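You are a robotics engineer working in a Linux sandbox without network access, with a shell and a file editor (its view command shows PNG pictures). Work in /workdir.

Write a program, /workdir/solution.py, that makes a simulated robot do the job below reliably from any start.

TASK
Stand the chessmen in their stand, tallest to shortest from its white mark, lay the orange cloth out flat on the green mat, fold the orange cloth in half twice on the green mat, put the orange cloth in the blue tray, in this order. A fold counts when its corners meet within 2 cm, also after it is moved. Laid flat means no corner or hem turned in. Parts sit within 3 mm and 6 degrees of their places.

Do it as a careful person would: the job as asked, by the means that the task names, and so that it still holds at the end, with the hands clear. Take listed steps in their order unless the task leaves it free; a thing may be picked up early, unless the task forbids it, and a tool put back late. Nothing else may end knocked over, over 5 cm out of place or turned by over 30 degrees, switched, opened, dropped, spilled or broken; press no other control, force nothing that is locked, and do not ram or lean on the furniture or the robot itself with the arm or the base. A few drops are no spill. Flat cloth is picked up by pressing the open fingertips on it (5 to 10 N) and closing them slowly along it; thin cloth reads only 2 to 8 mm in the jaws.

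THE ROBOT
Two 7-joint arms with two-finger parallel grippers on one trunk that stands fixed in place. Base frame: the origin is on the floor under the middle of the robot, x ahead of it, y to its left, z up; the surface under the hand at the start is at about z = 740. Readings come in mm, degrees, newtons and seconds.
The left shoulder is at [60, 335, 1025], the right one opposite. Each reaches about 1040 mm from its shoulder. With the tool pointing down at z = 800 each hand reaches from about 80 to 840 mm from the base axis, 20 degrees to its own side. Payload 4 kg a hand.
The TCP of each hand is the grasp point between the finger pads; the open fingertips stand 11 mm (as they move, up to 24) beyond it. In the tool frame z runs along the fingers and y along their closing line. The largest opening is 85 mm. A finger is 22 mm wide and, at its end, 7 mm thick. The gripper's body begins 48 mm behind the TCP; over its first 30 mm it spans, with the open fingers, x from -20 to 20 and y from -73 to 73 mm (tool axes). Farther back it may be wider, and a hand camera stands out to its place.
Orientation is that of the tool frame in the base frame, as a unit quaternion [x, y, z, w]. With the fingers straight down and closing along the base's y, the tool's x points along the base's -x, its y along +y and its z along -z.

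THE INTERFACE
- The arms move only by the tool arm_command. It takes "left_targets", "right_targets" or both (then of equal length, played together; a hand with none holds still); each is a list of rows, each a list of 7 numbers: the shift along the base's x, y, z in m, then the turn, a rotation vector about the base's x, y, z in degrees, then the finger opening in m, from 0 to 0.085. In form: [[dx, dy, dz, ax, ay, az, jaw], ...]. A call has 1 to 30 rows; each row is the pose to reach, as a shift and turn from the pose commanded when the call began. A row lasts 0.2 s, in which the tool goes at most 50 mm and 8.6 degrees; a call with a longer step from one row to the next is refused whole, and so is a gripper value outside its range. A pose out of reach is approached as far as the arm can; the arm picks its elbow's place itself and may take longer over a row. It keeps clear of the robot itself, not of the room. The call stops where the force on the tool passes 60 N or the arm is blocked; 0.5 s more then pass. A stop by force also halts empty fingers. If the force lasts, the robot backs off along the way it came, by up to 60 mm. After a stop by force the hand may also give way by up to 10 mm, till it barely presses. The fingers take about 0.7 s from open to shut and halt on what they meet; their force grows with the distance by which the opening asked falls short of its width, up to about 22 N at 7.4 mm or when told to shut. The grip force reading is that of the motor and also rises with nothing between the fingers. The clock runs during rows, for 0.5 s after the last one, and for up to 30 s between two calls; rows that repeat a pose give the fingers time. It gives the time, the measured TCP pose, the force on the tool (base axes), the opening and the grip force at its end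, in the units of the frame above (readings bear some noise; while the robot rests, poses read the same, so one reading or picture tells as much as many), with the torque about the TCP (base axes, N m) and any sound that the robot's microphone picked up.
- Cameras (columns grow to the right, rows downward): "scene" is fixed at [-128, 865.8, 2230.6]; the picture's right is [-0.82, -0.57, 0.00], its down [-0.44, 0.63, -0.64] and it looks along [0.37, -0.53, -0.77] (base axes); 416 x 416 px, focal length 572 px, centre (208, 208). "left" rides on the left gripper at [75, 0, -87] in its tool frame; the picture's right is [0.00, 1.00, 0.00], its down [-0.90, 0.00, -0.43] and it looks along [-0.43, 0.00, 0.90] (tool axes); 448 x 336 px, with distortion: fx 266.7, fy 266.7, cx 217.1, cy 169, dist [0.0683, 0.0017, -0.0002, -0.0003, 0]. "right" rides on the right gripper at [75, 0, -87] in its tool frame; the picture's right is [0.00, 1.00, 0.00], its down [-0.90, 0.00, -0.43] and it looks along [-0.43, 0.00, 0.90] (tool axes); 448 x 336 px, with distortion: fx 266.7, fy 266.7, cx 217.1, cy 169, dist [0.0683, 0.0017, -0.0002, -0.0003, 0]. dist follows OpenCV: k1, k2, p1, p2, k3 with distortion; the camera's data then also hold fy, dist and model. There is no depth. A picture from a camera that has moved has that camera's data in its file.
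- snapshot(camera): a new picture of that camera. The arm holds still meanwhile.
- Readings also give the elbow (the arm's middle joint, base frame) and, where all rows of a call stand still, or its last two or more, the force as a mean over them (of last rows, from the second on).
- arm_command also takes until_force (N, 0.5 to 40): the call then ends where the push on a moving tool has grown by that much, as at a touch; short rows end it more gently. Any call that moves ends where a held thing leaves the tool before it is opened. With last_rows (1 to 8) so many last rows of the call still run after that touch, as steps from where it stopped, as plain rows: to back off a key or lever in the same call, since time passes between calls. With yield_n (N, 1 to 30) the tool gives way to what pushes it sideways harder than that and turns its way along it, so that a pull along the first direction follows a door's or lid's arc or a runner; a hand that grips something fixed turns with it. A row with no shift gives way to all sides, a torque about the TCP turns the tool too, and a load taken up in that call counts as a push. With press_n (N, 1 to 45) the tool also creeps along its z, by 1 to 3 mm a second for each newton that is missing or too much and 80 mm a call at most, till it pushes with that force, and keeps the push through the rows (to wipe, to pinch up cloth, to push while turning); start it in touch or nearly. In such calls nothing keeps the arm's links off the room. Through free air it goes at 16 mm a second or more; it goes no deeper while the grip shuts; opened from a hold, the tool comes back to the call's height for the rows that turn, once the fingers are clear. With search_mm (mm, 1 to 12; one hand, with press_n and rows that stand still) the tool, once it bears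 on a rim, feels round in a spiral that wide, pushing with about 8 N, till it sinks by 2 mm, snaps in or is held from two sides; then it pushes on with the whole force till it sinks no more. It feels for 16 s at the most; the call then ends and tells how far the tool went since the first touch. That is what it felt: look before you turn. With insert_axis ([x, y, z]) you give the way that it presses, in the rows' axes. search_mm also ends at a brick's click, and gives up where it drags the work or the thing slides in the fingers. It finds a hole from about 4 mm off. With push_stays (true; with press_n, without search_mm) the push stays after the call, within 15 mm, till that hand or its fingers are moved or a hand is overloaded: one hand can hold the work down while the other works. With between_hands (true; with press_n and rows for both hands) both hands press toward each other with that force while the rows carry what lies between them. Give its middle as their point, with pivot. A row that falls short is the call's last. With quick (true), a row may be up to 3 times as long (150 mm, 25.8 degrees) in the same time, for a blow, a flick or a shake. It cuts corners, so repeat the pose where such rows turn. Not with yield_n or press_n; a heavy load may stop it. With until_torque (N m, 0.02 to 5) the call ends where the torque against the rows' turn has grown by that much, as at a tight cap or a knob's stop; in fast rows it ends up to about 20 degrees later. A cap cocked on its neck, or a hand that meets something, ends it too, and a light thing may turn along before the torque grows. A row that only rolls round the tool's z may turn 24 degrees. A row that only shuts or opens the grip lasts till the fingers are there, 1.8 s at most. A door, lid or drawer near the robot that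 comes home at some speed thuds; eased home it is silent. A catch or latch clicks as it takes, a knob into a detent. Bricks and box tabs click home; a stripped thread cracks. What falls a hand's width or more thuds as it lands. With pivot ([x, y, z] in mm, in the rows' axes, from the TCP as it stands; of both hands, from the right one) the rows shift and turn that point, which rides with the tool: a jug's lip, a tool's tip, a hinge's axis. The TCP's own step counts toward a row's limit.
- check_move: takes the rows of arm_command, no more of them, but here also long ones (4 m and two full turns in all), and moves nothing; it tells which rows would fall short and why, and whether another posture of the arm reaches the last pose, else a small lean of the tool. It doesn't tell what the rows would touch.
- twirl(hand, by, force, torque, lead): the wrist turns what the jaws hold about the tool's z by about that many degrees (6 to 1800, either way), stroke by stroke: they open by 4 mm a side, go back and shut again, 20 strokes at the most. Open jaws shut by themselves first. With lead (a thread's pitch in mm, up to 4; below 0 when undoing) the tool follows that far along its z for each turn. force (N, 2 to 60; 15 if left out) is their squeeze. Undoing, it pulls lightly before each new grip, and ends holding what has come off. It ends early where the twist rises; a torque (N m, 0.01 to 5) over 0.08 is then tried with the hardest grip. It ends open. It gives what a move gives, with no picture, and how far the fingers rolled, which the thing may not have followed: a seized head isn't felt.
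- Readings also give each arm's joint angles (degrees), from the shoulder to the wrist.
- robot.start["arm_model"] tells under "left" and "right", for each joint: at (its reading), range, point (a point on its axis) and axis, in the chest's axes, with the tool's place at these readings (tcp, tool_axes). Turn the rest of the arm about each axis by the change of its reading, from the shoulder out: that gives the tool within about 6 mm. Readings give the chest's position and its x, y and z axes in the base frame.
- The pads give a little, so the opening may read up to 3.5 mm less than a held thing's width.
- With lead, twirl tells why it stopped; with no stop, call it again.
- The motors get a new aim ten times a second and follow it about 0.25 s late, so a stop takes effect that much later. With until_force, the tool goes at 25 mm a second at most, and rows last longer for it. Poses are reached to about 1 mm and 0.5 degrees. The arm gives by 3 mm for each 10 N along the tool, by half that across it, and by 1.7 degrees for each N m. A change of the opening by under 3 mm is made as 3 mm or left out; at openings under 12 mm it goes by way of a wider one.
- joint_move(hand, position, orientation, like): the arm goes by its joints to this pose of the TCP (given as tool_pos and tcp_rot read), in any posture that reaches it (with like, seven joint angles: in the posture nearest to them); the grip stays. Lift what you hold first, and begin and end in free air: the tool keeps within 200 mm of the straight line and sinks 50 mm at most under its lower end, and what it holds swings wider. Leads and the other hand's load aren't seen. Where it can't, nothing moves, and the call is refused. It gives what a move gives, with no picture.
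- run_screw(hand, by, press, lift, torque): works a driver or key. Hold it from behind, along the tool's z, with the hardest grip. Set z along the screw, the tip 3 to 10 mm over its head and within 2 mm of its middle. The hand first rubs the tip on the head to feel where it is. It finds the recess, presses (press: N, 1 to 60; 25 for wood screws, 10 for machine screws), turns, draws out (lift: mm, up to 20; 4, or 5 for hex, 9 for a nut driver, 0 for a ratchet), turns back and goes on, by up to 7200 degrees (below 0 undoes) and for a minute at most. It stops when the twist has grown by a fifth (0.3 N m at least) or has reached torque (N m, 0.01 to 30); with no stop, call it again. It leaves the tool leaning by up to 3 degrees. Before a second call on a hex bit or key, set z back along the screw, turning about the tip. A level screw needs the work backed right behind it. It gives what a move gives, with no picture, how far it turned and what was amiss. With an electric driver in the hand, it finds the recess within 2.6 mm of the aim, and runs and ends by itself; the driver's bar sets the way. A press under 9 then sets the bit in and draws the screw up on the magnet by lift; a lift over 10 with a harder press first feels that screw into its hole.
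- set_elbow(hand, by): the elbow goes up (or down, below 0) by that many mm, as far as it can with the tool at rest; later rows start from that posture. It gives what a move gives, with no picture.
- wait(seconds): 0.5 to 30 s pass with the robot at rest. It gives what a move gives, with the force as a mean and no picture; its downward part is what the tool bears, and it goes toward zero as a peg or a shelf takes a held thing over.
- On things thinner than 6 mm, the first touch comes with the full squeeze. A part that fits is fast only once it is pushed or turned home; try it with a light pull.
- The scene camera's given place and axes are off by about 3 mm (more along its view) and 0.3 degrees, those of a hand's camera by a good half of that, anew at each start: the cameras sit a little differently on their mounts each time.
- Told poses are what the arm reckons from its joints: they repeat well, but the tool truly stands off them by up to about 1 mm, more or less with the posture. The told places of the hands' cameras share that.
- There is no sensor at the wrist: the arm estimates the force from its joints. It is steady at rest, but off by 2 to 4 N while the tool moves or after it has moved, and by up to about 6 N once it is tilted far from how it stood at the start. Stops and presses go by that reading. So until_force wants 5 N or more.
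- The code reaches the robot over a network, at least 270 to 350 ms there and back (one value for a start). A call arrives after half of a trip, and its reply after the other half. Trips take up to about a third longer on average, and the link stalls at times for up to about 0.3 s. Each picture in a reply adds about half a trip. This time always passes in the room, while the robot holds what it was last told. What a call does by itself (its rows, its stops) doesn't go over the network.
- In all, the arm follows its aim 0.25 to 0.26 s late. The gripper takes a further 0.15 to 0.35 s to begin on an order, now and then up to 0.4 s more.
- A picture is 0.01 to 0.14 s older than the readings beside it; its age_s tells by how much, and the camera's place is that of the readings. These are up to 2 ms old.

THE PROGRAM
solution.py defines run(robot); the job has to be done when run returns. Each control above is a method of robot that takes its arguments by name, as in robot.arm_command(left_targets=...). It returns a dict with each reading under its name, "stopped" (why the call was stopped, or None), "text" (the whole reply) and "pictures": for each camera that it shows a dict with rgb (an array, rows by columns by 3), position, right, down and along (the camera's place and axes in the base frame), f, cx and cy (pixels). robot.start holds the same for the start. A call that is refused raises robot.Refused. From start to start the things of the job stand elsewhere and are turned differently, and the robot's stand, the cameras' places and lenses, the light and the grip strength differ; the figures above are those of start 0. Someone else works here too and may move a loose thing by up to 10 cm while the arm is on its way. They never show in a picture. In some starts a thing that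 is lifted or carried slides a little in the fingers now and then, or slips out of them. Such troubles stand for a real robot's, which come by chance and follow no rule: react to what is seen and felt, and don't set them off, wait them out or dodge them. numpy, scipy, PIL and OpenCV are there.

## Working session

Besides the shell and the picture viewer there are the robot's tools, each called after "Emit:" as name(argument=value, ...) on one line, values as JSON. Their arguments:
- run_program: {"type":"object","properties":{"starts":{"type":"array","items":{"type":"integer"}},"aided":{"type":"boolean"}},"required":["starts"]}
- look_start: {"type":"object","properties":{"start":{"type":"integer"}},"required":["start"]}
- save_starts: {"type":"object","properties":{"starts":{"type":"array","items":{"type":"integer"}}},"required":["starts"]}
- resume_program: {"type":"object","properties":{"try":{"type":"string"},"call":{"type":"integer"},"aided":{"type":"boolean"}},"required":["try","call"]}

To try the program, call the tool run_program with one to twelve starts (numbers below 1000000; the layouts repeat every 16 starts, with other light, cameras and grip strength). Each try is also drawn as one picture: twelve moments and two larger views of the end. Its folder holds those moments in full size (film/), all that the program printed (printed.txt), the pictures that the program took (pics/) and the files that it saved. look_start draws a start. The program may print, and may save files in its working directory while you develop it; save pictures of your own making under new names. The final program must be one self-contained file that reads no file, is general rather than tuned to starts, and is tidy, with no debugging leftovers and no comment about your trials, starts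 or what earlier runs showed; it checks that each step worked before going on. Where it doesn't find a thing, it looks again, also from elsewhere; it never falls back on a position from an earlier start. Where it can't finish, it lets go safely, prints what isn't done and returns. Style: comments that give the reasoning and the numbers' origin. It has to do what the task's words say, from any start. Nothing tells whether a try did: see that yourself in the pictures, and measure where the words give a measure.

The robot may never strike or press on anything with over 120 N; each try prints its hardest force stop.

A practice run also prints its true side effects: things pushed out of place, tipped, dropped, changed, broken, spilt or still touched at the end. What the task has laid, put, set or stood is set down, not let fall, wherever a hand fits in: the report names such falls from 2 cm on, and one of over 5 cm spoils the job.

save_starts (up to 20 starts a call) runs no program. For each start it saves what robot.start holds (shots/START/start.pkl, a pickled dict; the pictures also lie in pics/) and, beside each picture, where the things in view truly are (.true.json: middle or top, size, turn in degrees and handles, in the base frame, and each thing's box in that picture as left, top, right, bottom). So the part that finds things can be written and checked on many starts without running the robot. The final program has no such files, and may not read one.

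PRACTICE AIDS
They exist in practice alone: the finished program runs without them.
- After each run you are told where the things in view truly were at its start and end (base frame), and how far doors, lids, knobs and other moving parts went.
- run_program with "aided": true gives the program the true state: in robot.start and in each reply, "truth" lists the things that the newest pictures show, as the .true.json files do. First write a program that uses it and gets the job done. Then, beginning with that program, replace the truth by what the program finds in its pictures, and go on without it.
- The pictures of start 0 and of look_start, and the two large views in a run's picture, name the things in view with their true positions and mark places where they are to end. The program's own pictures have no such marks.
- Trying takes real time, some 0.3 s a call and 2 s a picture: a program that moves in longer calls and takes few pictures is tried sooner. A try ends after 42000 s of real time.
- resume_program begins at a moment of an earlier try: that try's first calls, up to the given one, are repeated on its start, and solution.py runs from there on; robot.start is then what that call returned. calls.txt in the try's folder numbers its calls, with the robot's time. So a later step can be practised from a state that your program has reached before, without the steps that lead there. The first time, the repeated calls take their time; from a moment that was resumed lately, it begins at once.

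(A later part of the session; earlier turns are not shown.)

```bash
cd /workdir && ls dev/parts && wc -l dev/parts/[0-9][0-9]_*.py && cat dev/parts/80_spread.py
```

```text
10_motion.py
20_camera.py
25_room.py
30_chess_sight.py
40_station.py
50_chess.py
60_cloth_sight.py
70_cloth_moves.py
80_spread.py
85_fold.py
90_run.py
base0.py
dbg.py
dbg2.py
e1.py
e10.py
e11.py
e11lib.py
e11r.py
e12r.py
e13r.py
e14lib.py
e14r.py
e15.py
e2.py
e3.py
e4.py
e5.py
e6.py
e6a.py
e7.py
e8.py
e9.py
e9lib.py
e9r.py
e9x.py
e9y.py
exp1.py
r2.py
r3.py
r4.py
run.py
   208 dev/parts/10_motion.py
   180 dev/parts/20_camera.py
    75 dev/parts/25_room.py
   281 dev/parts/30_chess_sight.py
    82 dev/parts/40_station.py
   330 dev/parts/50_chess.py
   219 dev/parts/60_cloth_sight.py
   241 dev/parts/70_cloth_moves.py
   194 dev/parts/80_spread.py
   251 dev/parts/85_fold.py
    46 dev/parts/90_run.py
  2107 total


# ---- Step 2: laying the cloth out

class Spreading:
    """Opens the cloth in three lays, each of which bares what the next one holds. Drawn by a corner, it lies as a
    kite. Hung from that corner and a point beside the kite's tail, it lies doubled askew, so that a whole hem sticks
    out. Hung from that hem, it is a plain curtain."""
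    INSET = 32.0                            # from a corner's tip to where both fingers just stand on the cloth
    ASKEW = {turn: abs(turn) / 15.0 for turn in (0, 15, -15, 30, -30, 45, -45)}     # from square across a corner
    EITHER_WAY = {**ASKEW, **{turn + 180: cost + 0.5 for turn, cost in ASKEW.items()}}

    def __init__(self, work):
        self.work, self.at = work, work.at

    def plan_corner(self, corner):
        return self.work.plan_touch("right", corner.inside(self.INSET), corner.inward, self.work.PINCH_JAW,
                                    self.EITHER_WAY)

    def choose_corner(self, cloth):
        """The surest corner in reach, else a point of the rim that sticks out, else the middle (in the tray)."""
        holds, points = cloth.corners()[:6], cloth.points
        for angle in range(0, 360, 30):
            reach = (points - points.mean(axis=0)) @ toward(angle)
            tip = points[reach > reach.max() - 3.0].mean(axis=0)
            inward = heading(points[np.linalg.norm(points - tip, axis=1) < 70.0].mean(axis=0) - tip)
            holds.append(Corner(tip, [toward(inward - 45.0), toward(inward + 45.0)], 0.15 + reach.max() / 1000, False))
        holds.append(Corner(points.mean(axis=0) + (self.INSET, 0.0), [toward(135.0), toward(225.0)], 0.0, False))
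        return max(holds, key=lambda hold: hold.score - self.plan_corner(hold)[1] / 15.0)

    def part_layers(self, corner):
        """A pinch takes all the corners that lie on each other. So the top one is first drawn off the others."""
        shift = -corner.inward * 55.0
        if not self.work.is_free(corner.tip + shift):
            return corner
        self.work.slide("right", corner.inside(28.0), shift)
        return Corner(corner.tip + shift, corner.hems, corner.score, True)

    def take(self, corner):
        """Pinches a corner with the right hand, where a close look finds it."""
        work = self.work
        for _ in range(2):
            pose, cost = self.plan_corner(corner)
            if cost > 12.0:
                raise LookAgain("there is no room at the corner")
            work.hover({"right": pose})
            close = ClothMap([self.at.look("right")], corner.tip - 90.0, corner.tip + 90.0)
            MAP(work, close, "close")
            if not close.read(close.cloth, corner.inside(self.INSET) + [(0, 0), (6, 6), (-6, -6)]).any():
                raise LookAgain("the cloth isn't where it was")
            alike = [other for other in close.corners() if other.score > SURE
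                     and norm(other.tip - corner.tip) < 35.0 and other.inward @ corner.inward > 0.7]
            alike.sort(key=lambda other: norm(other.tip - corner.tip))
            moved, corner = (norm(alike[0].tip - corner.tip), alike[0]) if alike else (0.0, corner)
            if moved < 15.0:
                break
        pose, _ = self.plan_corner(corner)
        work.hover({"right": pose})
        work.pinch({"right": pose})
        return corner

    def kite(self, cloth, corner):
        """Lifts the cloth by that corner and draws it along the mat's diagonal. Gives the outline of the kite,
        which the right hand still holds."""
        work, mat = self.work, self.at.mat
        corner = self.take(corner)
        work.steady_tray(cloth)
        now = self.at.pose("right")
        yaw = -225.0 if toward(now.yaw) @ corner.inward > 0 else -45.0       # either way the cloth trails straight
        start, end = mat.out([(-130.0, 130.0), (165.0, -165.0)])
        # 400 mm is the cloth's diagonal, less what the fingers hold.
        work.carry({"right": [work.carrying("right", now.tips[:2], height, now.yaw) for height in (100, 200, 300, 400)]})
        self.at.go_home("left")
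        work.carry({"right": [work.carrying("right", start, 400.0, yaw)]}, rest=3)
        work.carry({"right": [work.carrying("right", start + (end - start) * part, 360.0 - 325.0 * part, yaw)
                              for part in (0.0, 0.33, 0.66, 1.0)]}, step=30.0)
        LOG("kite")
        return Outline(work.scan("left", mat.middle - (175.0, 205.0), mat.middle + (130.0, 205.0)))

    def open_up(self, cloth, layered):
        """The first two lays. A short kite wasn't held by a corner, but its tail is one: it gets a second go."""
        self.at.go_home("left")
        corner = self.choose_corner(cloth)
        kite = self.kite(cloth, self.part_layers(corner) if layered else corner)
        held = self.at.pose("right").tips[:2]
        if kite.corners and np.linalg.norm(kite.points - held, axis=1).max() < 290.0:
            self.at.go_home("left")
            self.work.let_go(np.zeros(2))
            kite = self.kite(kite.cloth, max(kite.corners, key=lambda corner: norm(corner.tip - held)))
        self.double(kite)

    def double(self, kite):
        """Takes the kite's hem up to 135 mm from its tail too, and lays it so that the bared hem faces the robot."""
        work, mat, held = self.work, self.at.mat, self.at.pose("right").tips[:2]
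        tail, plans = np.argmax(np.linalg.norm(kite.points - held, axis=1)), []
        # A hold on the near side leaves the smaller part on top, where it shows.
        for side, cost in ((1, 0.0), (-1, 1.5)):
            shown = kite.hem[(tail + side * np.arange(135)) % len(kite.hem)].sum()
            place = kite.points[(tail + side * max(shown, 100)) % len(kite.hem)]
            way = unit(held - place)
            pose, awkward = work.plan_touch("left", kite.foothold(place + way * self.INSET, 22.0), way, work.PINCH_JAW,
                                            self.ASKEW)
            plans.append((cost + awkward + (135 - shown) / 20.0, pose))
        cost, pose = min(plans, key=lambda plan: plan[0])
        LOG("double", [plan[0] for plan in plans])
        if cost > 20.0:
            raise LookAgain("there is no room beside the right hand")
        work.hover({"left": pose})
        work.pinch({"left": pose})
        # Turned by 25 degrees, the doubled cloth keeps off the tray and the stand. It hangs about 220 mm deep.
        lane, curtain = Frame(mat.out((55.0, -25.0)), mat.turn + 25.0), Curtain(work, 8.0)
        curtain.hang(lane.out((-190.0, 0.0)), lane.turn + 90.0, 320.0)
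        curtain.carry([(lane.out((x, 0.0)), height, lane.turn + 90.0) for x, height in
                       ((-240.0, 270.0), (-235.0, 245.0), (-165.0, 180.0), (-80.0, 100.0), (-20.0, 30.0), (0.0, 8.0))],
                      step=30.0, rest=1)
        work.let_go(toward(lane.turn), 30.0)

    def plan_hem(self, outline):
        """The best hem for both hands, or None: their poses and lean, the way to lay it (1 is away from the robot),
        and which of them are at a corner. Under 150 mm apart, the hands' cameras would meet."""
        work, best = self.work, (170.0, None)
        for first, last, merit in outline.stretches(150.0):
            for way, ends in ((1.0, (first, last)), (-1.0, (last, first))):
                line = outline.points[ends[0]] - outline.points[ends[1]]
                lean, turn = max(215.0 - norm(line), 0.0) / 3.5, abs(wrap(heading(line) - 90.0))
                if turn > 100.0:
                    continue
                poses, worth = {}, merit - turn / 6.0 + 8.0 * way
                for hand, end in zip(HANDS, ends):
                    place, inward = outline.points[end], outline.inward[end]
                    poses[hand], cost = work.plan_hem_hold(hand, place, inward, -SIDE[hand] * line, lean,
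                                                           poses.get("left") or self.at.home("right"))
                    worth -= 8.0 * cost
                LOG("   hem", outline.points[list(ends)], merit, worth)
                if worth > best[0]:
                    best = (worth, (poses, lean, way, outline.to_corner[list(ends)] < outline.HOLD + 10.0))
        return best[1]

    def lay(self, poses, lean, way, at_corner):
        """Lays the cloth with its other face up: then the pinched hem ends on top and springs open, not underneath."""
        work, mat = self.work, self.at.mat
        work.hover(poses)
        work.pinch(poses)
        curtain, full = Curtain(work, lean), CLOTH_SIDE - 2 * Outline.HOLD
        # A little to the near right of the mat's middle, the folds have more room beside the leaflet and the stand.
        lane = Frame(mat.out((-7.0, -7.0)), mat.turn + 90.0 - 90.0 * way)
        aside = (full - curtain.span) / 2 * (int(at_corner[0]) - int(at_corner[1]))
        curtain.hang(lane.out((-180.0, aside * way)), mat.turn + 90.0, min(curtain.span + 60.0, full + 3.0))
        LOG("lay", way > 0, curtain.span, at_corner)
        # 250 to 270 mm hang below the fingers. The lower hem brushes the mat first, which turns it back, not under.
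        curtain.carry([(lane.out((x, aside * way)), height, mat.turn + 90.0) for x, height in
                       ((-180.0, 280.0), (-100.0, 215.0), (-6.0, 135.0), (78.0, 35.0), (100.0, 6.0))], step=30.0, rest=1)
        work.let_go(toward(lane.turn))

    def is_flat(self, outline, slack=0.0):
        """Every side has its full length and shows its stripe all along, and the mat shows all around."""
        return (len(outline.corners) == 4 and (~outline.hem).sum() <= 3 * slack and outline.cloth.openness > 0.955 - slack / 400
                and outline.sides.min() > CLOTH_SIDE - 7.0 - slack and self.at.past_mat(outline.points).max() < -8.0)

    def smooth(self, outline):
        """Corners that were pinched stay curled up: presses them down, drawing them outward a little."""
        for hand, corners in zip(HANDS, (outline.corners[:2], outline.corners[2:])):
            self.at.go_home(OTHER[hand])
            for corner in corners:
                self.work.slide(hand, corner.inside(24.0), -corner.inward * 5.0)

    def run(self):
        """Gives the flat cloth's outline."""
        cloth, smoothed, poor_lays = None, False, 0
        for turn in range(30):
            try:
                cloth = cloth or self.work.find_cloth(turn)
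                outline = Outline(cloth)
                LOG("OUTLINE", cloth.openness, outline.corners and outline.sides, (~outline.hem).sum())
                if smoothed and self.is_flat(outline):
                    return outline
                # Hem lays that leave the cloth half shut have held two layers.
                poor_lays *= cloth.openness < 0.6
                smoothed = not smoothed and self.is_flat(outline, 10.0)
                hem = not smoothed and poor_lays < 2 and self.plan_hem(outline)
                if smoothed:
                    self.smooth(outline)
                elif hem:
                    poor_lays += 1
                    self.lay(*hem)
                else:
                    layered, poor_lays = poor_lays >= 2, 0
                    self.open_up(cloth, layered)
                cloth = self.work.scan_mat()
            except LookAgain as why:
                LOG("LOOK AGAIN", why)
                self.work.put_down()
                cloth = None
        raise GiveUp("the cloth doesn't lie flat on the mat")
```

```bash
cd /workdir && cat dev/parts/60_cloth_sight.py
```

```text
# ---- Seeing the cloth

CLOTH_SIDE = 295.0
HEM = 6.0                                   # from an edge to the middle of the dark stripe along it
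SURE = 0.6                                  # a corner's least score: creases that cross reach about half


class Corner:
    """A corner's tip, the ways of its two hems, how surely it is a corner, and whether nothing lies under it."""

    def __init__(self, tip, hems, score, free):
        self.tip, self.hems, self.score, self.free = tip, hems, score, free
        self.inward = unit(hems[0] + hems[1])

    def inside(self, depth):
        return self.tip + self.inward * depth


class ClothMap:
    """The cloth and its hem stripe from above, in cells of 1 mm, each from the picture that sees it best."""

    def __init__(self, pictures, low, high, z=MAT_TOP + 2.0):
        self.grid = Grid(low, high, 1.0)
        points = self.grid.at(z)
        layers = [picture.sample(points, picture.rgb, picture.free) for picture in pictures]
        merits = np.array([(free > 0.99) / np.linalg.norm(points - picture.position, axis=-1)
                           for picture, (_, free) in zip(pictures, layers)])
        self.seen = merits.max(axis=0) > 0
        rgb = np.take_along_axis(np.array([rgb for rgb, _ in layers]), merits.argmax(axis=0)[None, ..., None], 0)[0]
        rgb = cv2.GaussianBlur(rgb * self.seen[..., None], (0, 0), 0.9)
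        self.rgb = rgb
        self.cloth = ndimage.binary_opening((orange(rgb) > 0.5) & self.seen, iterations=2)
        self.cloth &= largest(ndimage.binary_dilation(self.cloth, iterations=6))
        self.stripe = self.find_stripe(rgb)
        # The way the stripe runs, as a complex number of twice its angle, so that forward and back agree.
        slope = ndimage.gaussian_filter(self.stripe, 1.0, (1, 0)) + 1j * ndimage.gaussian_filter(self.stripe, 1.0, (0, 1))
        self.course = -ndimage.gaussian_filter(slope ** 2, 1.8) / (ndimage.gaussian_filter(abs(slope) ** 2, 1.8) + 1e-4)

    def find_stripe(self, rgb):
        """The stripe is a thin dip in green, of which cloth, mat and table have about as much. So is a crease, but
        that lies in a broad red glow, and is hardly redder than its sides. How much redder the stripe looks goes
        with the camera's sharpness."""
        disc = cv2.getStructuringElement(cv2.MORPH_ELLIPSE, (9, 9))
        red, green_part = np.log(rgb[..., 0] + 10.0), np.log(rgb[..., 1] + 10.0)
        dip = cv2.morphologyEx(green_part, cv2.MORPH_BLACKHAT, disc)
        hue = cv2.morphologyEx(green_part - red, cv2.MORPH_CLOSE, disc)
        glow, redder = np.median(hue[self.cloth]) - hue if self.cloth.any() else hue, hue - (green_part - red)
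        lines = ramp(dip, 0.06, 0.2) * (1.0 - ramp(glow, 0.05, 0.14)) * ndimage.binary_erosion(self.cloth)
        usual = np.percentile(redder[lines > 0.8], 70) if (lines > 0.8).any() else 0.0
        return lines * ramp(redder / max(usual, 0.09), 0.25, 0.55)

    def read(self, image, xy):
        """That map's values at those places; 0 off the map."""
        cells = np.round(np.moveaxis(np.asarray(xy) - self.grid.low, -1, 0))
        return ndimage.map_coordinates(np.float32(image), cells.reshape(2, -1), order=0).reshape(cells.shape[1:])

    @property
    def points(self):
        return self.grid.xy[self.cloth]

    @property
    def openness(self):
        return self.cloth.sum() / CLOTH_SIDE ** 2

    @property
    def cut_off(self):
        return (self.cloth & ~ndimage.binary_erosion(self.seen, iterations=4)).any()

    def along_stripe(self, xy, ways):
        """How much the stripe shows at those places, or 1 mm beside them, and runs those ways."""
        doubled = (ways[..., 0] + 1j * ways[..., 1]) ** 2
        agreement = self.read(self.course.real, xy) * doubled.real + self.read(self.course.imag, xy) * doubled.imag
        return self.read(cv2.dilate(np.float32(self.stripe), np.ones((3, 3))), xy) * ramp(agreement, 0.3, 0.7)

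    def corners(self):
        """Places from which the stripe runs on in two ways about square to each other, and in no other."""
        places = self.grid.xy[ndimage.binary_dilation(self.stripe > 0.4)]
        if not len(places):
            return []
        ways = np.array([toward(angle) for angle in range(0, 360, 10)])[:, None]
        rays = self.along_stripe(places[:, None, None] + ways * np.arange(5.0, 26.0, 2.0)[:, None], ways)
        arms = np.minimum(rays[..., :5].mean(axis=-1), rays[..., 5:].mean(axis=-1))
        behind = np.roll(rays[..., 1:5].mean(axis=-1), 18, axis=1)
        scores = np.array([(np.minimum(arms, np.roll(arms, -steps, 1)) - np.maximum(behind, np.roll(behind, -steps, 1)))
                           * (1.0 - 0.03 * (steps - 8.5) ** 2) for steps in range(6, 12)]).transpose(1, 0, 2)
        best, found = scores.max(axis=(1, 2)), []
        while best.max() > 0.3:
            # The scores have a flat top: take its middle.
            near = np.linalg.norm(places - places[np.argmax(best)], axis=1) < 10.0
            index, steps, first = np.nonzero(scores[near] > 0.93 * best.max())
            vertex = places[near][index].mean(axis=0)
            hems = [unit(ways[turn % 36, 0].sum(axis=0)) for turn in (first, first + steps + 6)]
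            outer = [not self.read(self.cloth, vertex + np.outer((6, 12, 18), hem) + side * across(hem) * 12.0).any()
                     for hem, side in zip(hems, (-1, 1))]
            # A hem that is folded over bends like a corner, but has its flap on one outer side.
            tip = vertex - unit(hems[0] + hems[1]) * HEM * math.sqrt(2)
            found.append(Corner(tip, hems, best.max() * (0.75, 0.5, 1.0)[sum(outer)], all(outer)))
            best[near] = 0.0
        return sorted(found, key=lambda corner: -corner.score)

    def outermost(self, inward):
        """The tip that sticks out most against that way; the map rounds it off by 2 mm."""
        depths = self.points @ inward
        return self.points[depths < depths.min() + 1.5].mean(axis=0) - inward * 2.0

    def top_corner(self, corner, within):
        """The top one's tip, of the corners that lie on each other about there.
        The stripes of lower layers can only show outside the top one's, so its stripes meet farthest in."""
        places = self.grid.xy[ndimage.binary_dilation(self.stripe > 0.4)]
        places = places[np.linalg.norm(places - corner.inside(15.0), axis=1) < within]
        ways = np.array([[[toward(heading(hem) + turn)] for turn in range(-30, 31, 6)] for hem in corner.hems])
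        rays = self.along_stripe(places[:, None, None, None] + ways * np.arange(5.0, 30.0, 2.0)[:, None], ways)
        arms = np.minimum(rays[..., :6].mean(axis=-1), rays[..., 6:].mean(axis=-1)).max(axis=-1)
        met = places[arms.min(axis=-1) > SURE]
        if not len(met):
            raise LookAgain("the top layer's corner doesn't show")
        vertex = met[np.linalg.norm(met - met[np.argmax(met @ corner.inward)], axis=1) < 7.0].mean(axis=0)
        return vertex - corner.inward * HEM * math.sqrt(2)


class Outline:
    """The cloth's rim, a point to each mm with the cloth on its left, and where it is a hem rather than a fold."""
    HOLD = 22.0                             # from a corner to where a hem is held: a finger's width

    def __init__(self, cloth):
        self.cloth = cloth
        rims, _ = cv2.findContours(np.uint8(cloth.cloth), cv2.RETR_EXTERNAL, cv2.CHAIN_APPROX_NONE)
        rim = ndimage.gaussian_filter1d(cloth.grid.place(max(rims, key=len)[:, 0, ::-1]), 2.0, axis=0, mode="wrap")
        run = np.cumsum(np.linalg.norm(rim - np.roll(rim, 1, axis=0), axis=1))
        self.points = np.column_stack([np.interp(np.arange(run[-1]), run, part, period=run[-1]) for part in rim.T])
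        ways = ndimage.gaussian_filter1d(self.points, 5.0, axis=0, order=1, mode="wrap")
        self.ways = ways / (np.linalg.norm(ways, axis=1, keepdims=True) + 1e-9)
        self.inward = self.ways[:, ::-1] * (-1.0, 1.0)
        self.corners = sorted((corner for corner in cloth.corners() if corner.free and corner.score > SURE),
                              key=lambda corner: heading(corner.tip - self.points.mean(axis=0)) % 360.0)
        self.to_corner = np.min([np.full(len(ways), np.inf)] + [np.linalg.norm(self.points - corner.tip, axis=1)
                                                                for corner in self.corners], axis=0)
        inside = self.points[:, None] + self.inward[:, None] * np.arange(2.0, 2 * HEM)[:, None]
        striped = cloth.along_stripe(inside, self.ways[:, None]).max(axis=1) > 0.3
        self.hem = ndimage.median_filter(striped | (self.to_corner < 16.0), 15, mode="wrap")

    @property
    def tips(self):
        return np.array([corner.tip for corner in self.corners])

    @property
    def sides(self):
        return np.linalg.norm(np.roll(self.tips, -1, axis=0) - self.tips, axis=1)

    def foothold(self, xy, margin):
        """The place nearest to xy that lies on the cloth, that far from its rim, or as far as it gets."""
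        depth = ndimage.distance_transform_edt(self.cloth.cloth)
        inner = self.cloth.grid.xy[depth >= min(margin, depth.max())]
        return inner[np.argmin(np.linalg.norm(inner - xy, axis=1))]

    def stretches(self, shortest):
        """(first point, last point, merit) for two hands to hold one hem by, the best one of each hem."""
        straight = (np.roll(self.ways, 5, axis=0) * np.roll(self.ways, -5, axis=0)).sum(axis=1) > 0.8
        holds = np.flatnonzero(ndimage.minimum_filter1d(self.hem & straight, 27, mode="wrap"))[::2]
        if not len(holds):
            return []
        # A stripe where the inner finger will stand is that of a second layer, which would be pinched along.
        under_finger = [self.points[holds] + self.inward[holds] * depth + self.ways[holds] * beside
                        for depth in range(16, 48, 2) for beside in (-6, 0, 6)]
        worth = (25.0 * (self.to_corner[holds] < self.HOLD + 10.0)
                 - 40.0 * ramp(self.cloth.read(self.cloth.stripe, under_finger).sum(axis=0), 1.5, 4.0))
        chords = self.points[holds][None] - self.points[holds][:, None]
        spans, runs = np.linalg.norm(chords, axis=-1) + 1e-6, (holds[None] - holds[:, None]) % len(self.hem)
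        along = np.minimum((chords * self.ways[holds][None]).sum(axis=-1),
                           (chords * self.ways[holds][:, None]).sum(axis=-1)) / spans
        gaps = np.cumsum(np.tile(~self.hem, 2))
        merits = spans + worth[None] + worth[:, None] - 0.8 * (gaps[holds[:, None] + runs] - gaps[holds[:, None]])
        merits[(spans < shortest) | (spans > CLOTH_SIDE - 25.0) | (runs > 1.15 * spans) | (along < 0.8)] = -np.inf
        found = []
        while merits.max() > 0:
            first, last = np.unravel_index(np.argmax(merits), merits.shape)
            found.append((holds[first], holds[last], merits[first, last]))
            merits[chords @ unit(chords[first, last]) > 0.7 * spans] = -np.inf
        return found


class Folded:
    """A folded cloth from above. Its frame is that of the rectangle round it, the first axis nearest to turn."""

    def __init__(self, cloth, turn):
        middle, _, angle = cv2.minAreaRect(np.float32(cloth.points))
        self.cloth, self.frame = cloth, Frame(middle, turn + wrap(angle - turn, 90.0))
        self.size = np.ptp(self.frame.within(cloth.points), axis=0)

    def corner(self, x, y):
        """The outline's corner that way (each 1 or -1)."""
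        hems = [-x * toward(self.frame.turn), -y * across(toward(self.frame.turn))]
        return Corner(self.cloth.outermost(unit(sum(hems))), hems, 1.0, True)

    def edge(self, xy, inward, reach):
        """Where a line through xy enters the outline, for pads that reach so far to its sides. The map trims 2 mm."""
        depth, aside = Frame(xy, heading(inward)).within(self.cloth.points).T
        return xy + inward * (np.percentile(depth[abs(aside) < reach], 0.5) - 2.0)

    def gap(self, x, y):
        """How far the top layer's corner that way lies from the outermost of the corners under it."""
        corner = self.corner(x, y)
        return norm(self.cloth.top_corner(corner, 40.0) - corner.tip)

    def lies_on(self, colour):
        """Whether that colour shows all round it."""
        away = ndimage.distance_transform_edt(~self.cloth.cloth)
        LOG("lies on", (colour(self.cloth.rgb[(away > 4.0) & (away < 7.0)]) > 0.3).mean())
        return (colour(self.cloth.rgb[(away > 4.0) & (away < 7.0)]) > 0.3).mean() > 0.85

    def is_plain(self, size):
        """Whether it is a full rectangle of about that size (the creases bulge by 6 mm), with no hem lying across it."""
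        cloth, depth = self.cloth, ndimage.distance_transform_edt(self.cloth.cloth)
        course = cloth.course * np.exp(-2j * math.radians(self.frame.turn))
        astray = (cloth.stripe > 0.5) & ((depth > 40.0) | (depth > 14.0) & (abs(course.imag) > 0.85 * abs(course.real)))
        LOG("plain", self.size, cloth.cloth.sum() / self.size.prod(), astray.sum())
        return abs(self.size - 3.0 - size).max() < 10.0 and cloth.cloth.sum() > 0.91 * self.size.prod() and astray.sum() < 90
```

```bash
cd /workdir && cat dev/parts/70_cloth_moves.py
```

```text
# ---- Handling the cloth

TRAY_SIZE, TRAY_RIM = 200.0, TABLE + 25.0


def hand_points(pose):
    """Points on a hand's gripper, wrist and camera, for the other hand to keep clear of."""
    half, tip = pose.jaw / 2, tip_length(pose.jaw)
    rings = [(11, half + 8, tip), (20, half + 45, tip - 60), (38, 73, tip - 100), (50, 50, tip - 130), (50, 50, tip - 220)]
    points = [(x * u, y * v, z) for x, y, z in rings for u in (-1, 0, 1) for v in (-1, 0, 1)]
    points += [(x, y, z) for x in (60, 100) for y in (-35, 0, 35) for z in (-70, -130)]
    return pose.p + np.array(points) @ pose.axes.T


class ClothWork:
    """The looks and moves that the three cloth steps share."""
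    PINCH_JAW = 50.0
    ANY_WAY = {turn: abs(turn) / 90.0 for turn in range(-165, 181, 15)}
    HOVER = 95.0                            # fingertips over the mat: clear of a heap and of the chessmen

    def __init__(self, station, fixed):
        self.at, self.fixed = station, fixed            # fixed: points of the stand, the chessmen and the leaflet
        self.tray, self.farthest = None, 0.0            # farthest: the largest x at which cloth has lain

    # -- Looking

    def scan(self, hand, low, high):
        """Maps that part of the table in strips, each seen from near enough for the stripe to show."""
        low, high, pictures = np.array(low), np.array(high), []
        counts = np.ceil((high - low) / (155.0, 430.0))
        xs, ys = [a + (b - a) * (np.arange(count) + 0.5) / count for a, b, count in zip(low, high, counts)]
        now = self.at.pose(hand)
        if now.tips[2] < MAT_TOP + self.HOVER:
            self.go({hand: [in_reach(hand, now.with_tips(now.tips[:2], MAT_TOP + self.HOVER))]})
        for x in sorted(xs, key=lambda x: x * np.sign(xs.mean() - now.p[0])):
            for y in ys:
                pose = Pose((x + 10.0, y, MAT_TOP + 200.0), np.clip(0.0, *yaw_range(hand, (x, y))))
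                while strain(hand, pose) > 0 and pose.p[0] > x - 90.0:       # the view reaches on between the fingers
                    pose = pose.but(by=(-10.0, 0.0, 0.0))
                self.go({hand: [in_reach(hand, pose)]}, rest=1)
                pictures.append(self.at.look(hand))
        cloth = ClothMap(pictures, low - 40.0, high + 40.0)
        MAP(self, cloth, "scan", pictures)
        if cloth.openness < 0.05:
            raise LookAgain("the cloth isn't there")
        self.farthest = max(self.farthest, cloth.points[:, 0].max())
        return cloth

    def find_cloth(self, turn):
        """Finds the cloth and the tray in wide views, and maps the cloth from close by."""
        self.at.go_home("left")
        pictures = self.at.survey("right", turn)
        self.tray = find_flat(pictures, blue, TRAY_RIM - 5.0, TRAY_SIZE) or self.tray
        grid = Grid(*WORK_AREA, 6.0)
        found = grid.xy[largest(grid.mean(pictures, orange, MAT_TOP + 10.0) > 0.4)]
        if len(found) * grid.step ** 2 < 0.1 * CLOTH_SIDE ** 2:
            raise LookAgain("the cloth isn't in view")
        return self.scan("right", found.min(axis=0) - 15.0, found.max(axis=0) + 15.0)

    def scan_mat(self):
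        """Maps the mat. The hand on its side reaches farthest over it."""
        middle = self.at.mat.middle
        hand = "left" if middle[1] > 0 else "right"
        self.at.go_home(OTHER[hand])
        cloth = self.scan(hand, middle - 205.0, middle + 205.0)
        if cloth.cut_off:
            raise LookAgain("the cloth isn't all on the mat")
        return cloth

    # -- Moving

    def go(self, ways, **options):
        stopped = self.at.follow(ways, **options)
        STATE(self, "go", *ways)
        if stopped:
            raise LookAgain(stopped)

    def carry(self, ways, **options):
        """Moves hands that hold the cloth. So light a thing can leave the fingers without a stop."""
        self.go(ways, **options)
        if not all(self.holds(hand) for hand in ways):
            raise LookAgain("the cloth isn't in the fingers")

    def obstacles(self, other):
        points = [self.fixed, hand_points(other)]
        if self.tray is not None:
            rim = np.linspace(-0.5, 0.5, 15) * TRAY_SIZE
            points.append(self.tray.out([point for a in rim for b in rim[[0, -1]]
                                         for point in ((a, b, TRAY_RIM), (b, a, TRAY_RIM))]))
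        # Beyond the cloth and the mat, the room isn't known to be free.
        limit = max(self.farthest, self.at.mat.middle[0] + MAT_SIZE) + 5.0
        points.append(np.moveaxis(np.mgrid[limit:limit + 1, -700:700:30, TABLE:TABLE + 200:30], 0, -1).reshape(-1, 3))
        return np.concatenate(points)

    def is_free(self, xy):
        """Whether the table is known to be bare around that place."""
        points = self.obstacles(self.at.home("left"))
        return self.at.mat.within(xy)[0] > -MAT_SIZE / 2 - 20.0 and np.linalg.norm(points[:, :2] - xy, axis=1).min() > 35.0

    def plan_touch(self, hand, xy, camera_way, jaw, turns, other=None, lean=(0.0, 0.0)):
        """A pose with both fingertips on that place, the camera about that way, and how awkward it is.
        turns: {degrees by which the hand may be turned from that: what that costs}."""
        low, high = yaw_range(hand, xy)
        obstacles, plans = self.obstacles(other or self.at.pose(OTHER[hand])), [(None, math.inf)]
        obstacles = obstacles[np.linalg.norm(obstacles[:, :2] - xy, axis=1) < 260.0]
        for turn, cost in turns.items():
            yaw = low + (heading(camera_way) - 180.0 + turn - low) % 360.0
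            if yaw <= high and cost < min(cost for _, cost in plans):
                pose = Pose((0, 0, 0), yaw, lean, jaw).with_tips(xy, self.at.ground(xy))
                pose = in_reach(hand, pose, toward(yaw), 35)        # so both fingers still touch
                tight = 10.0 - min(clearance(pose, obstacles), clearance(pose.but(by=UP * 60.0), obstacles))
                plans.append((pose, cost + norm(pose.lean) / 10.0 + max(strain(hand, pose), 0.0) + max(tight, 0.0)))
        return min(plans, key=lambda plan: plan[1])

    def plan_hem_hold(self, hand, place, inward, camera_way, lean, other):
        """As plan_touch, for a ridge along the hem: one finger stands 10 mm outside it, the other 40 mm inside."""
        along = across(inward) * np.sign(across(inward) @ camera_way)
        pose, cost = self.plan_touch(hand, place + inward * 15.0, along, self.PINCH_JAW, {0: 0.0}, other, -along * lean)
        outer, inner = self.at.ground(place + np.outer((-14.0, 44.0), inward))
        return pose, cost + (1.0 if outer < inner else 6.0 if outer > inner else 0.0)     # the mat's edge is a step

    def hover(self, poses):
        ways = {}
        for hand, pose in poses.items():
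            now = self.at.pose(hand)
            ways[hand] = [in_reach(hand, now.with_tips(now.tips[:2], max(now.tips[2], MAT_TOP + self.HOVER))),
                          in_reach(hand, pose.with_tips(pose.tips[:2], MAT_TOP + self.HOVER))]
        self.go(ways, rest=1)

    def press(self, poses, force):
        """Sets the fingertips on the cloth."""
        self.go({hand: [pose.but(by=UP * 2.5)] for hand, pose in poses.items()}, step=18.0)
        self.at.shift({hand: [(0, 0, 0, pose.jaw)] * 3 for hand, pose in poses.items()}, press_n=force)
        STATE(self, "press", *poses)

    def pinch(self, poses):
        """Shuts the pressed fingers step by step, which gathers a ridge of the top layer, and lifts that a little.
        The last step is long, as the jaws reopen for one under 12 mm. Quite flat cloth may not buckle the first time,
        and a single layer (1 mm) in the jaws is a mere tip, which won't bear the cloth."""
        for _ in range(3):
            self.press(poses, 7.0)
            self.at.shift({hand: [(0, 0, 0, jaw) for jaw in (40.0, 28.0, 14.0, 0.0, 0.0, 0.0)] for hand in poses},
                          press_n=7.0)
            STATE(self, "pinch", *poses)
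            self.at.shift({hand: [(0, 0, z, 0.0) for z in (3.0, 3.0, 8.0, 16.0, 28.0)] for hand in poses})
            STATE(self, "lifted", *poses)
            poses = {hand: pose for hand, pose in poses.items() if self.at.width(hand) < 1.4}
            if not poses:
                return
            LOG("MISSED", list(poses))
            self.go({hand: [pose.but(by=UP * 30.0)] for hand, pose in poses.items()}, rest=3)
        raise LookAgain("the fingers took no cloth")

    def holds(self, hand):
        return self.at.jaw[hand] == 0.0 and self.at.width(hand) > 1.0

    def rise(self, *hands):
        poses = {hand: self.at.pose(hand) for hand in hands}
        self.go({hand: [in_reach(hand, pose.with_tips(pose.tips[:2], max(pose.tips[2], MAT_TOP + self.HOVER)))]
                 for hand, pose in poses.items()})

    def slide(self, hand, place, shift=np.zeros(2)):
        """Presses the top layer down there and draws it along: the pads grip it better than what lies under it.
        The hand turns as little as there is room for."""
        pose, cost = self.plan_touch(hand, place, toward(self.at.pose(hand).yaw + 180.0), 14.0, self.ANY_WAY)
        LOG("slide", hand, place, shift, cost)
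        if cost > 15.0:
            raise LookAgain("there is no room for the hand")
        self.hover({hand: pose})
        self.press({hand: pose}, 4.0)
        count = max(math.ceil(norm(shift) / 5.0), 1)
        self.at.shift({hand: [(*shift * min(row / count, 1.0), 0.0, 14.0) for row in range(1, count + 3)]}, press_n=4.0)
        STATE(self, "drawn", hand)
        self.rise(hand)

    def steady_tray(self, cloth):
        """Holds the tray down with the left hand where the cloth touches its rim: a hem that is caught under
        so light a thing would take it along."""
        if self.tray is None or not 60.0 < abs(self.tray.within(cloth.points)).max(axis=1).min() < TRAY_SIZE / 2 + 15.0:
            return
        pose, cost = self.plan_touch("left", self.tray.middle, toward(-90.0), 14.0, self.ANY_WAY)
        LOG("steady tray", pose.lean, cost)
        if cost < 15.0:
            self.hover({"left": pose})
            self.press({"left": pose.but(by=UP * 4.0)}, 10.0)          # its floor is 4 mm thick

    def let_go(self, way, on=45.0):
        """Opens the hands while they go on that way: the ridges fall forward and unfold, clear of the rear fingers."""
        hands = [hand for hand in HANDS if self.at.jaw[hand] == 0.0]
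        self.at.shift({hand: [(*way * 20.0, 0.0, 45.0)] * 2 + [(*way * on, z, 45.0) for z in (10.0, 30.0, 60.0, 90.0)]
                       for hand in hands})
        STATE(self, "let go", *hands)

    def carrying(self, hand, xy, height, yaw, lean=(0.0, 0.0)):
        """The shut hand with its fingertips so high over the mat."""
        pose = Pose((0, 0, 0), np.clip(yaw, *yaw_range(hand, xy)), lean, 0.0)
        return in_reach(hand, pose.with_tips(xy, MAT_TOP + height))

    def put_down(self):
        """Lays on the mat what a hand still holds, and lets go."""
        for hand in HANDS:
            if self.holds(hand):
                now, xy = self.at.pose(hand), self.at.mat.out((60.0, 60.0 * SIDE[hand]))
                if now.tips[2] > MAT_TOP + 50.0:
                    self.at.move(hand, self.carrying(hand, xy, 30.0, now.yaw))
            self.at.shift({hand: [(0, 0, 0, self.PINCH_JAW)] * 3})
            self.at.go_home(hand)


class Curtain:
    """The cloth between both hands. turn is the way from the right hand to the left one; both lean outward."""

    def __init__(self, work, lean):
        self.work, self.at, self.lean = work, work.at, lean
        self.middle, self.span, self.turn = self.measure()
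        # The ridges in the fingers are to run along the line between the hands.
        self.twists = {hand: 180.0 * round((self.at.pose(hand).yaw - self.turn) / 180.0) for hand in HANDS}

    def measure(self):
        left, right = (self.at.pose(hand).tips[:2] for hand in HANDS)
        return (left + right) / 2, norm(left - right), 90.0 + wrap(heading(left - right) - 90.0)

    def ways(self, stations):
        """stations: (middle, height of the fingertips, turn)"""
        return {hand: [self.work.carrying(hand, middle + SIDE[hand] * toward(turn) * self.span / 2, height,
                                          turn + self.twists[hand], SIDE[hand] * toward(turn) * self.lean)
                       for middle, height, turn in stations] for hand in HANDS}

    def carry(self, stations, **options):
        self.work.carry(self.ways(stations), **options)

    def hang(self, middle, turn, widest):
        """Lifts the cloth clear of the mat before it goes far, and moves the hands apart till it is taut."""
        self.carry([(self.middle + (middle - self.middle) * part, height, self.turn + (turn - self.turn) * part)
                    for part, height in ((0.0, 90.0), (0.15, 200.0), (0.6, CLOTH_SIDE), (1.0, CLOTH_SIDE))], rest=2)
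        self.span = max(widest, self.span + 4.0)
        taut = self.at.follow(self.ways([(middle, CLOTH_SIDE, turn)]), step=2.5, until_force=6.0)
        STATE(self.work, "taut", *HANDS)
        self.span = self.measure()[1] - (3.0 if taut else 0.0)
```

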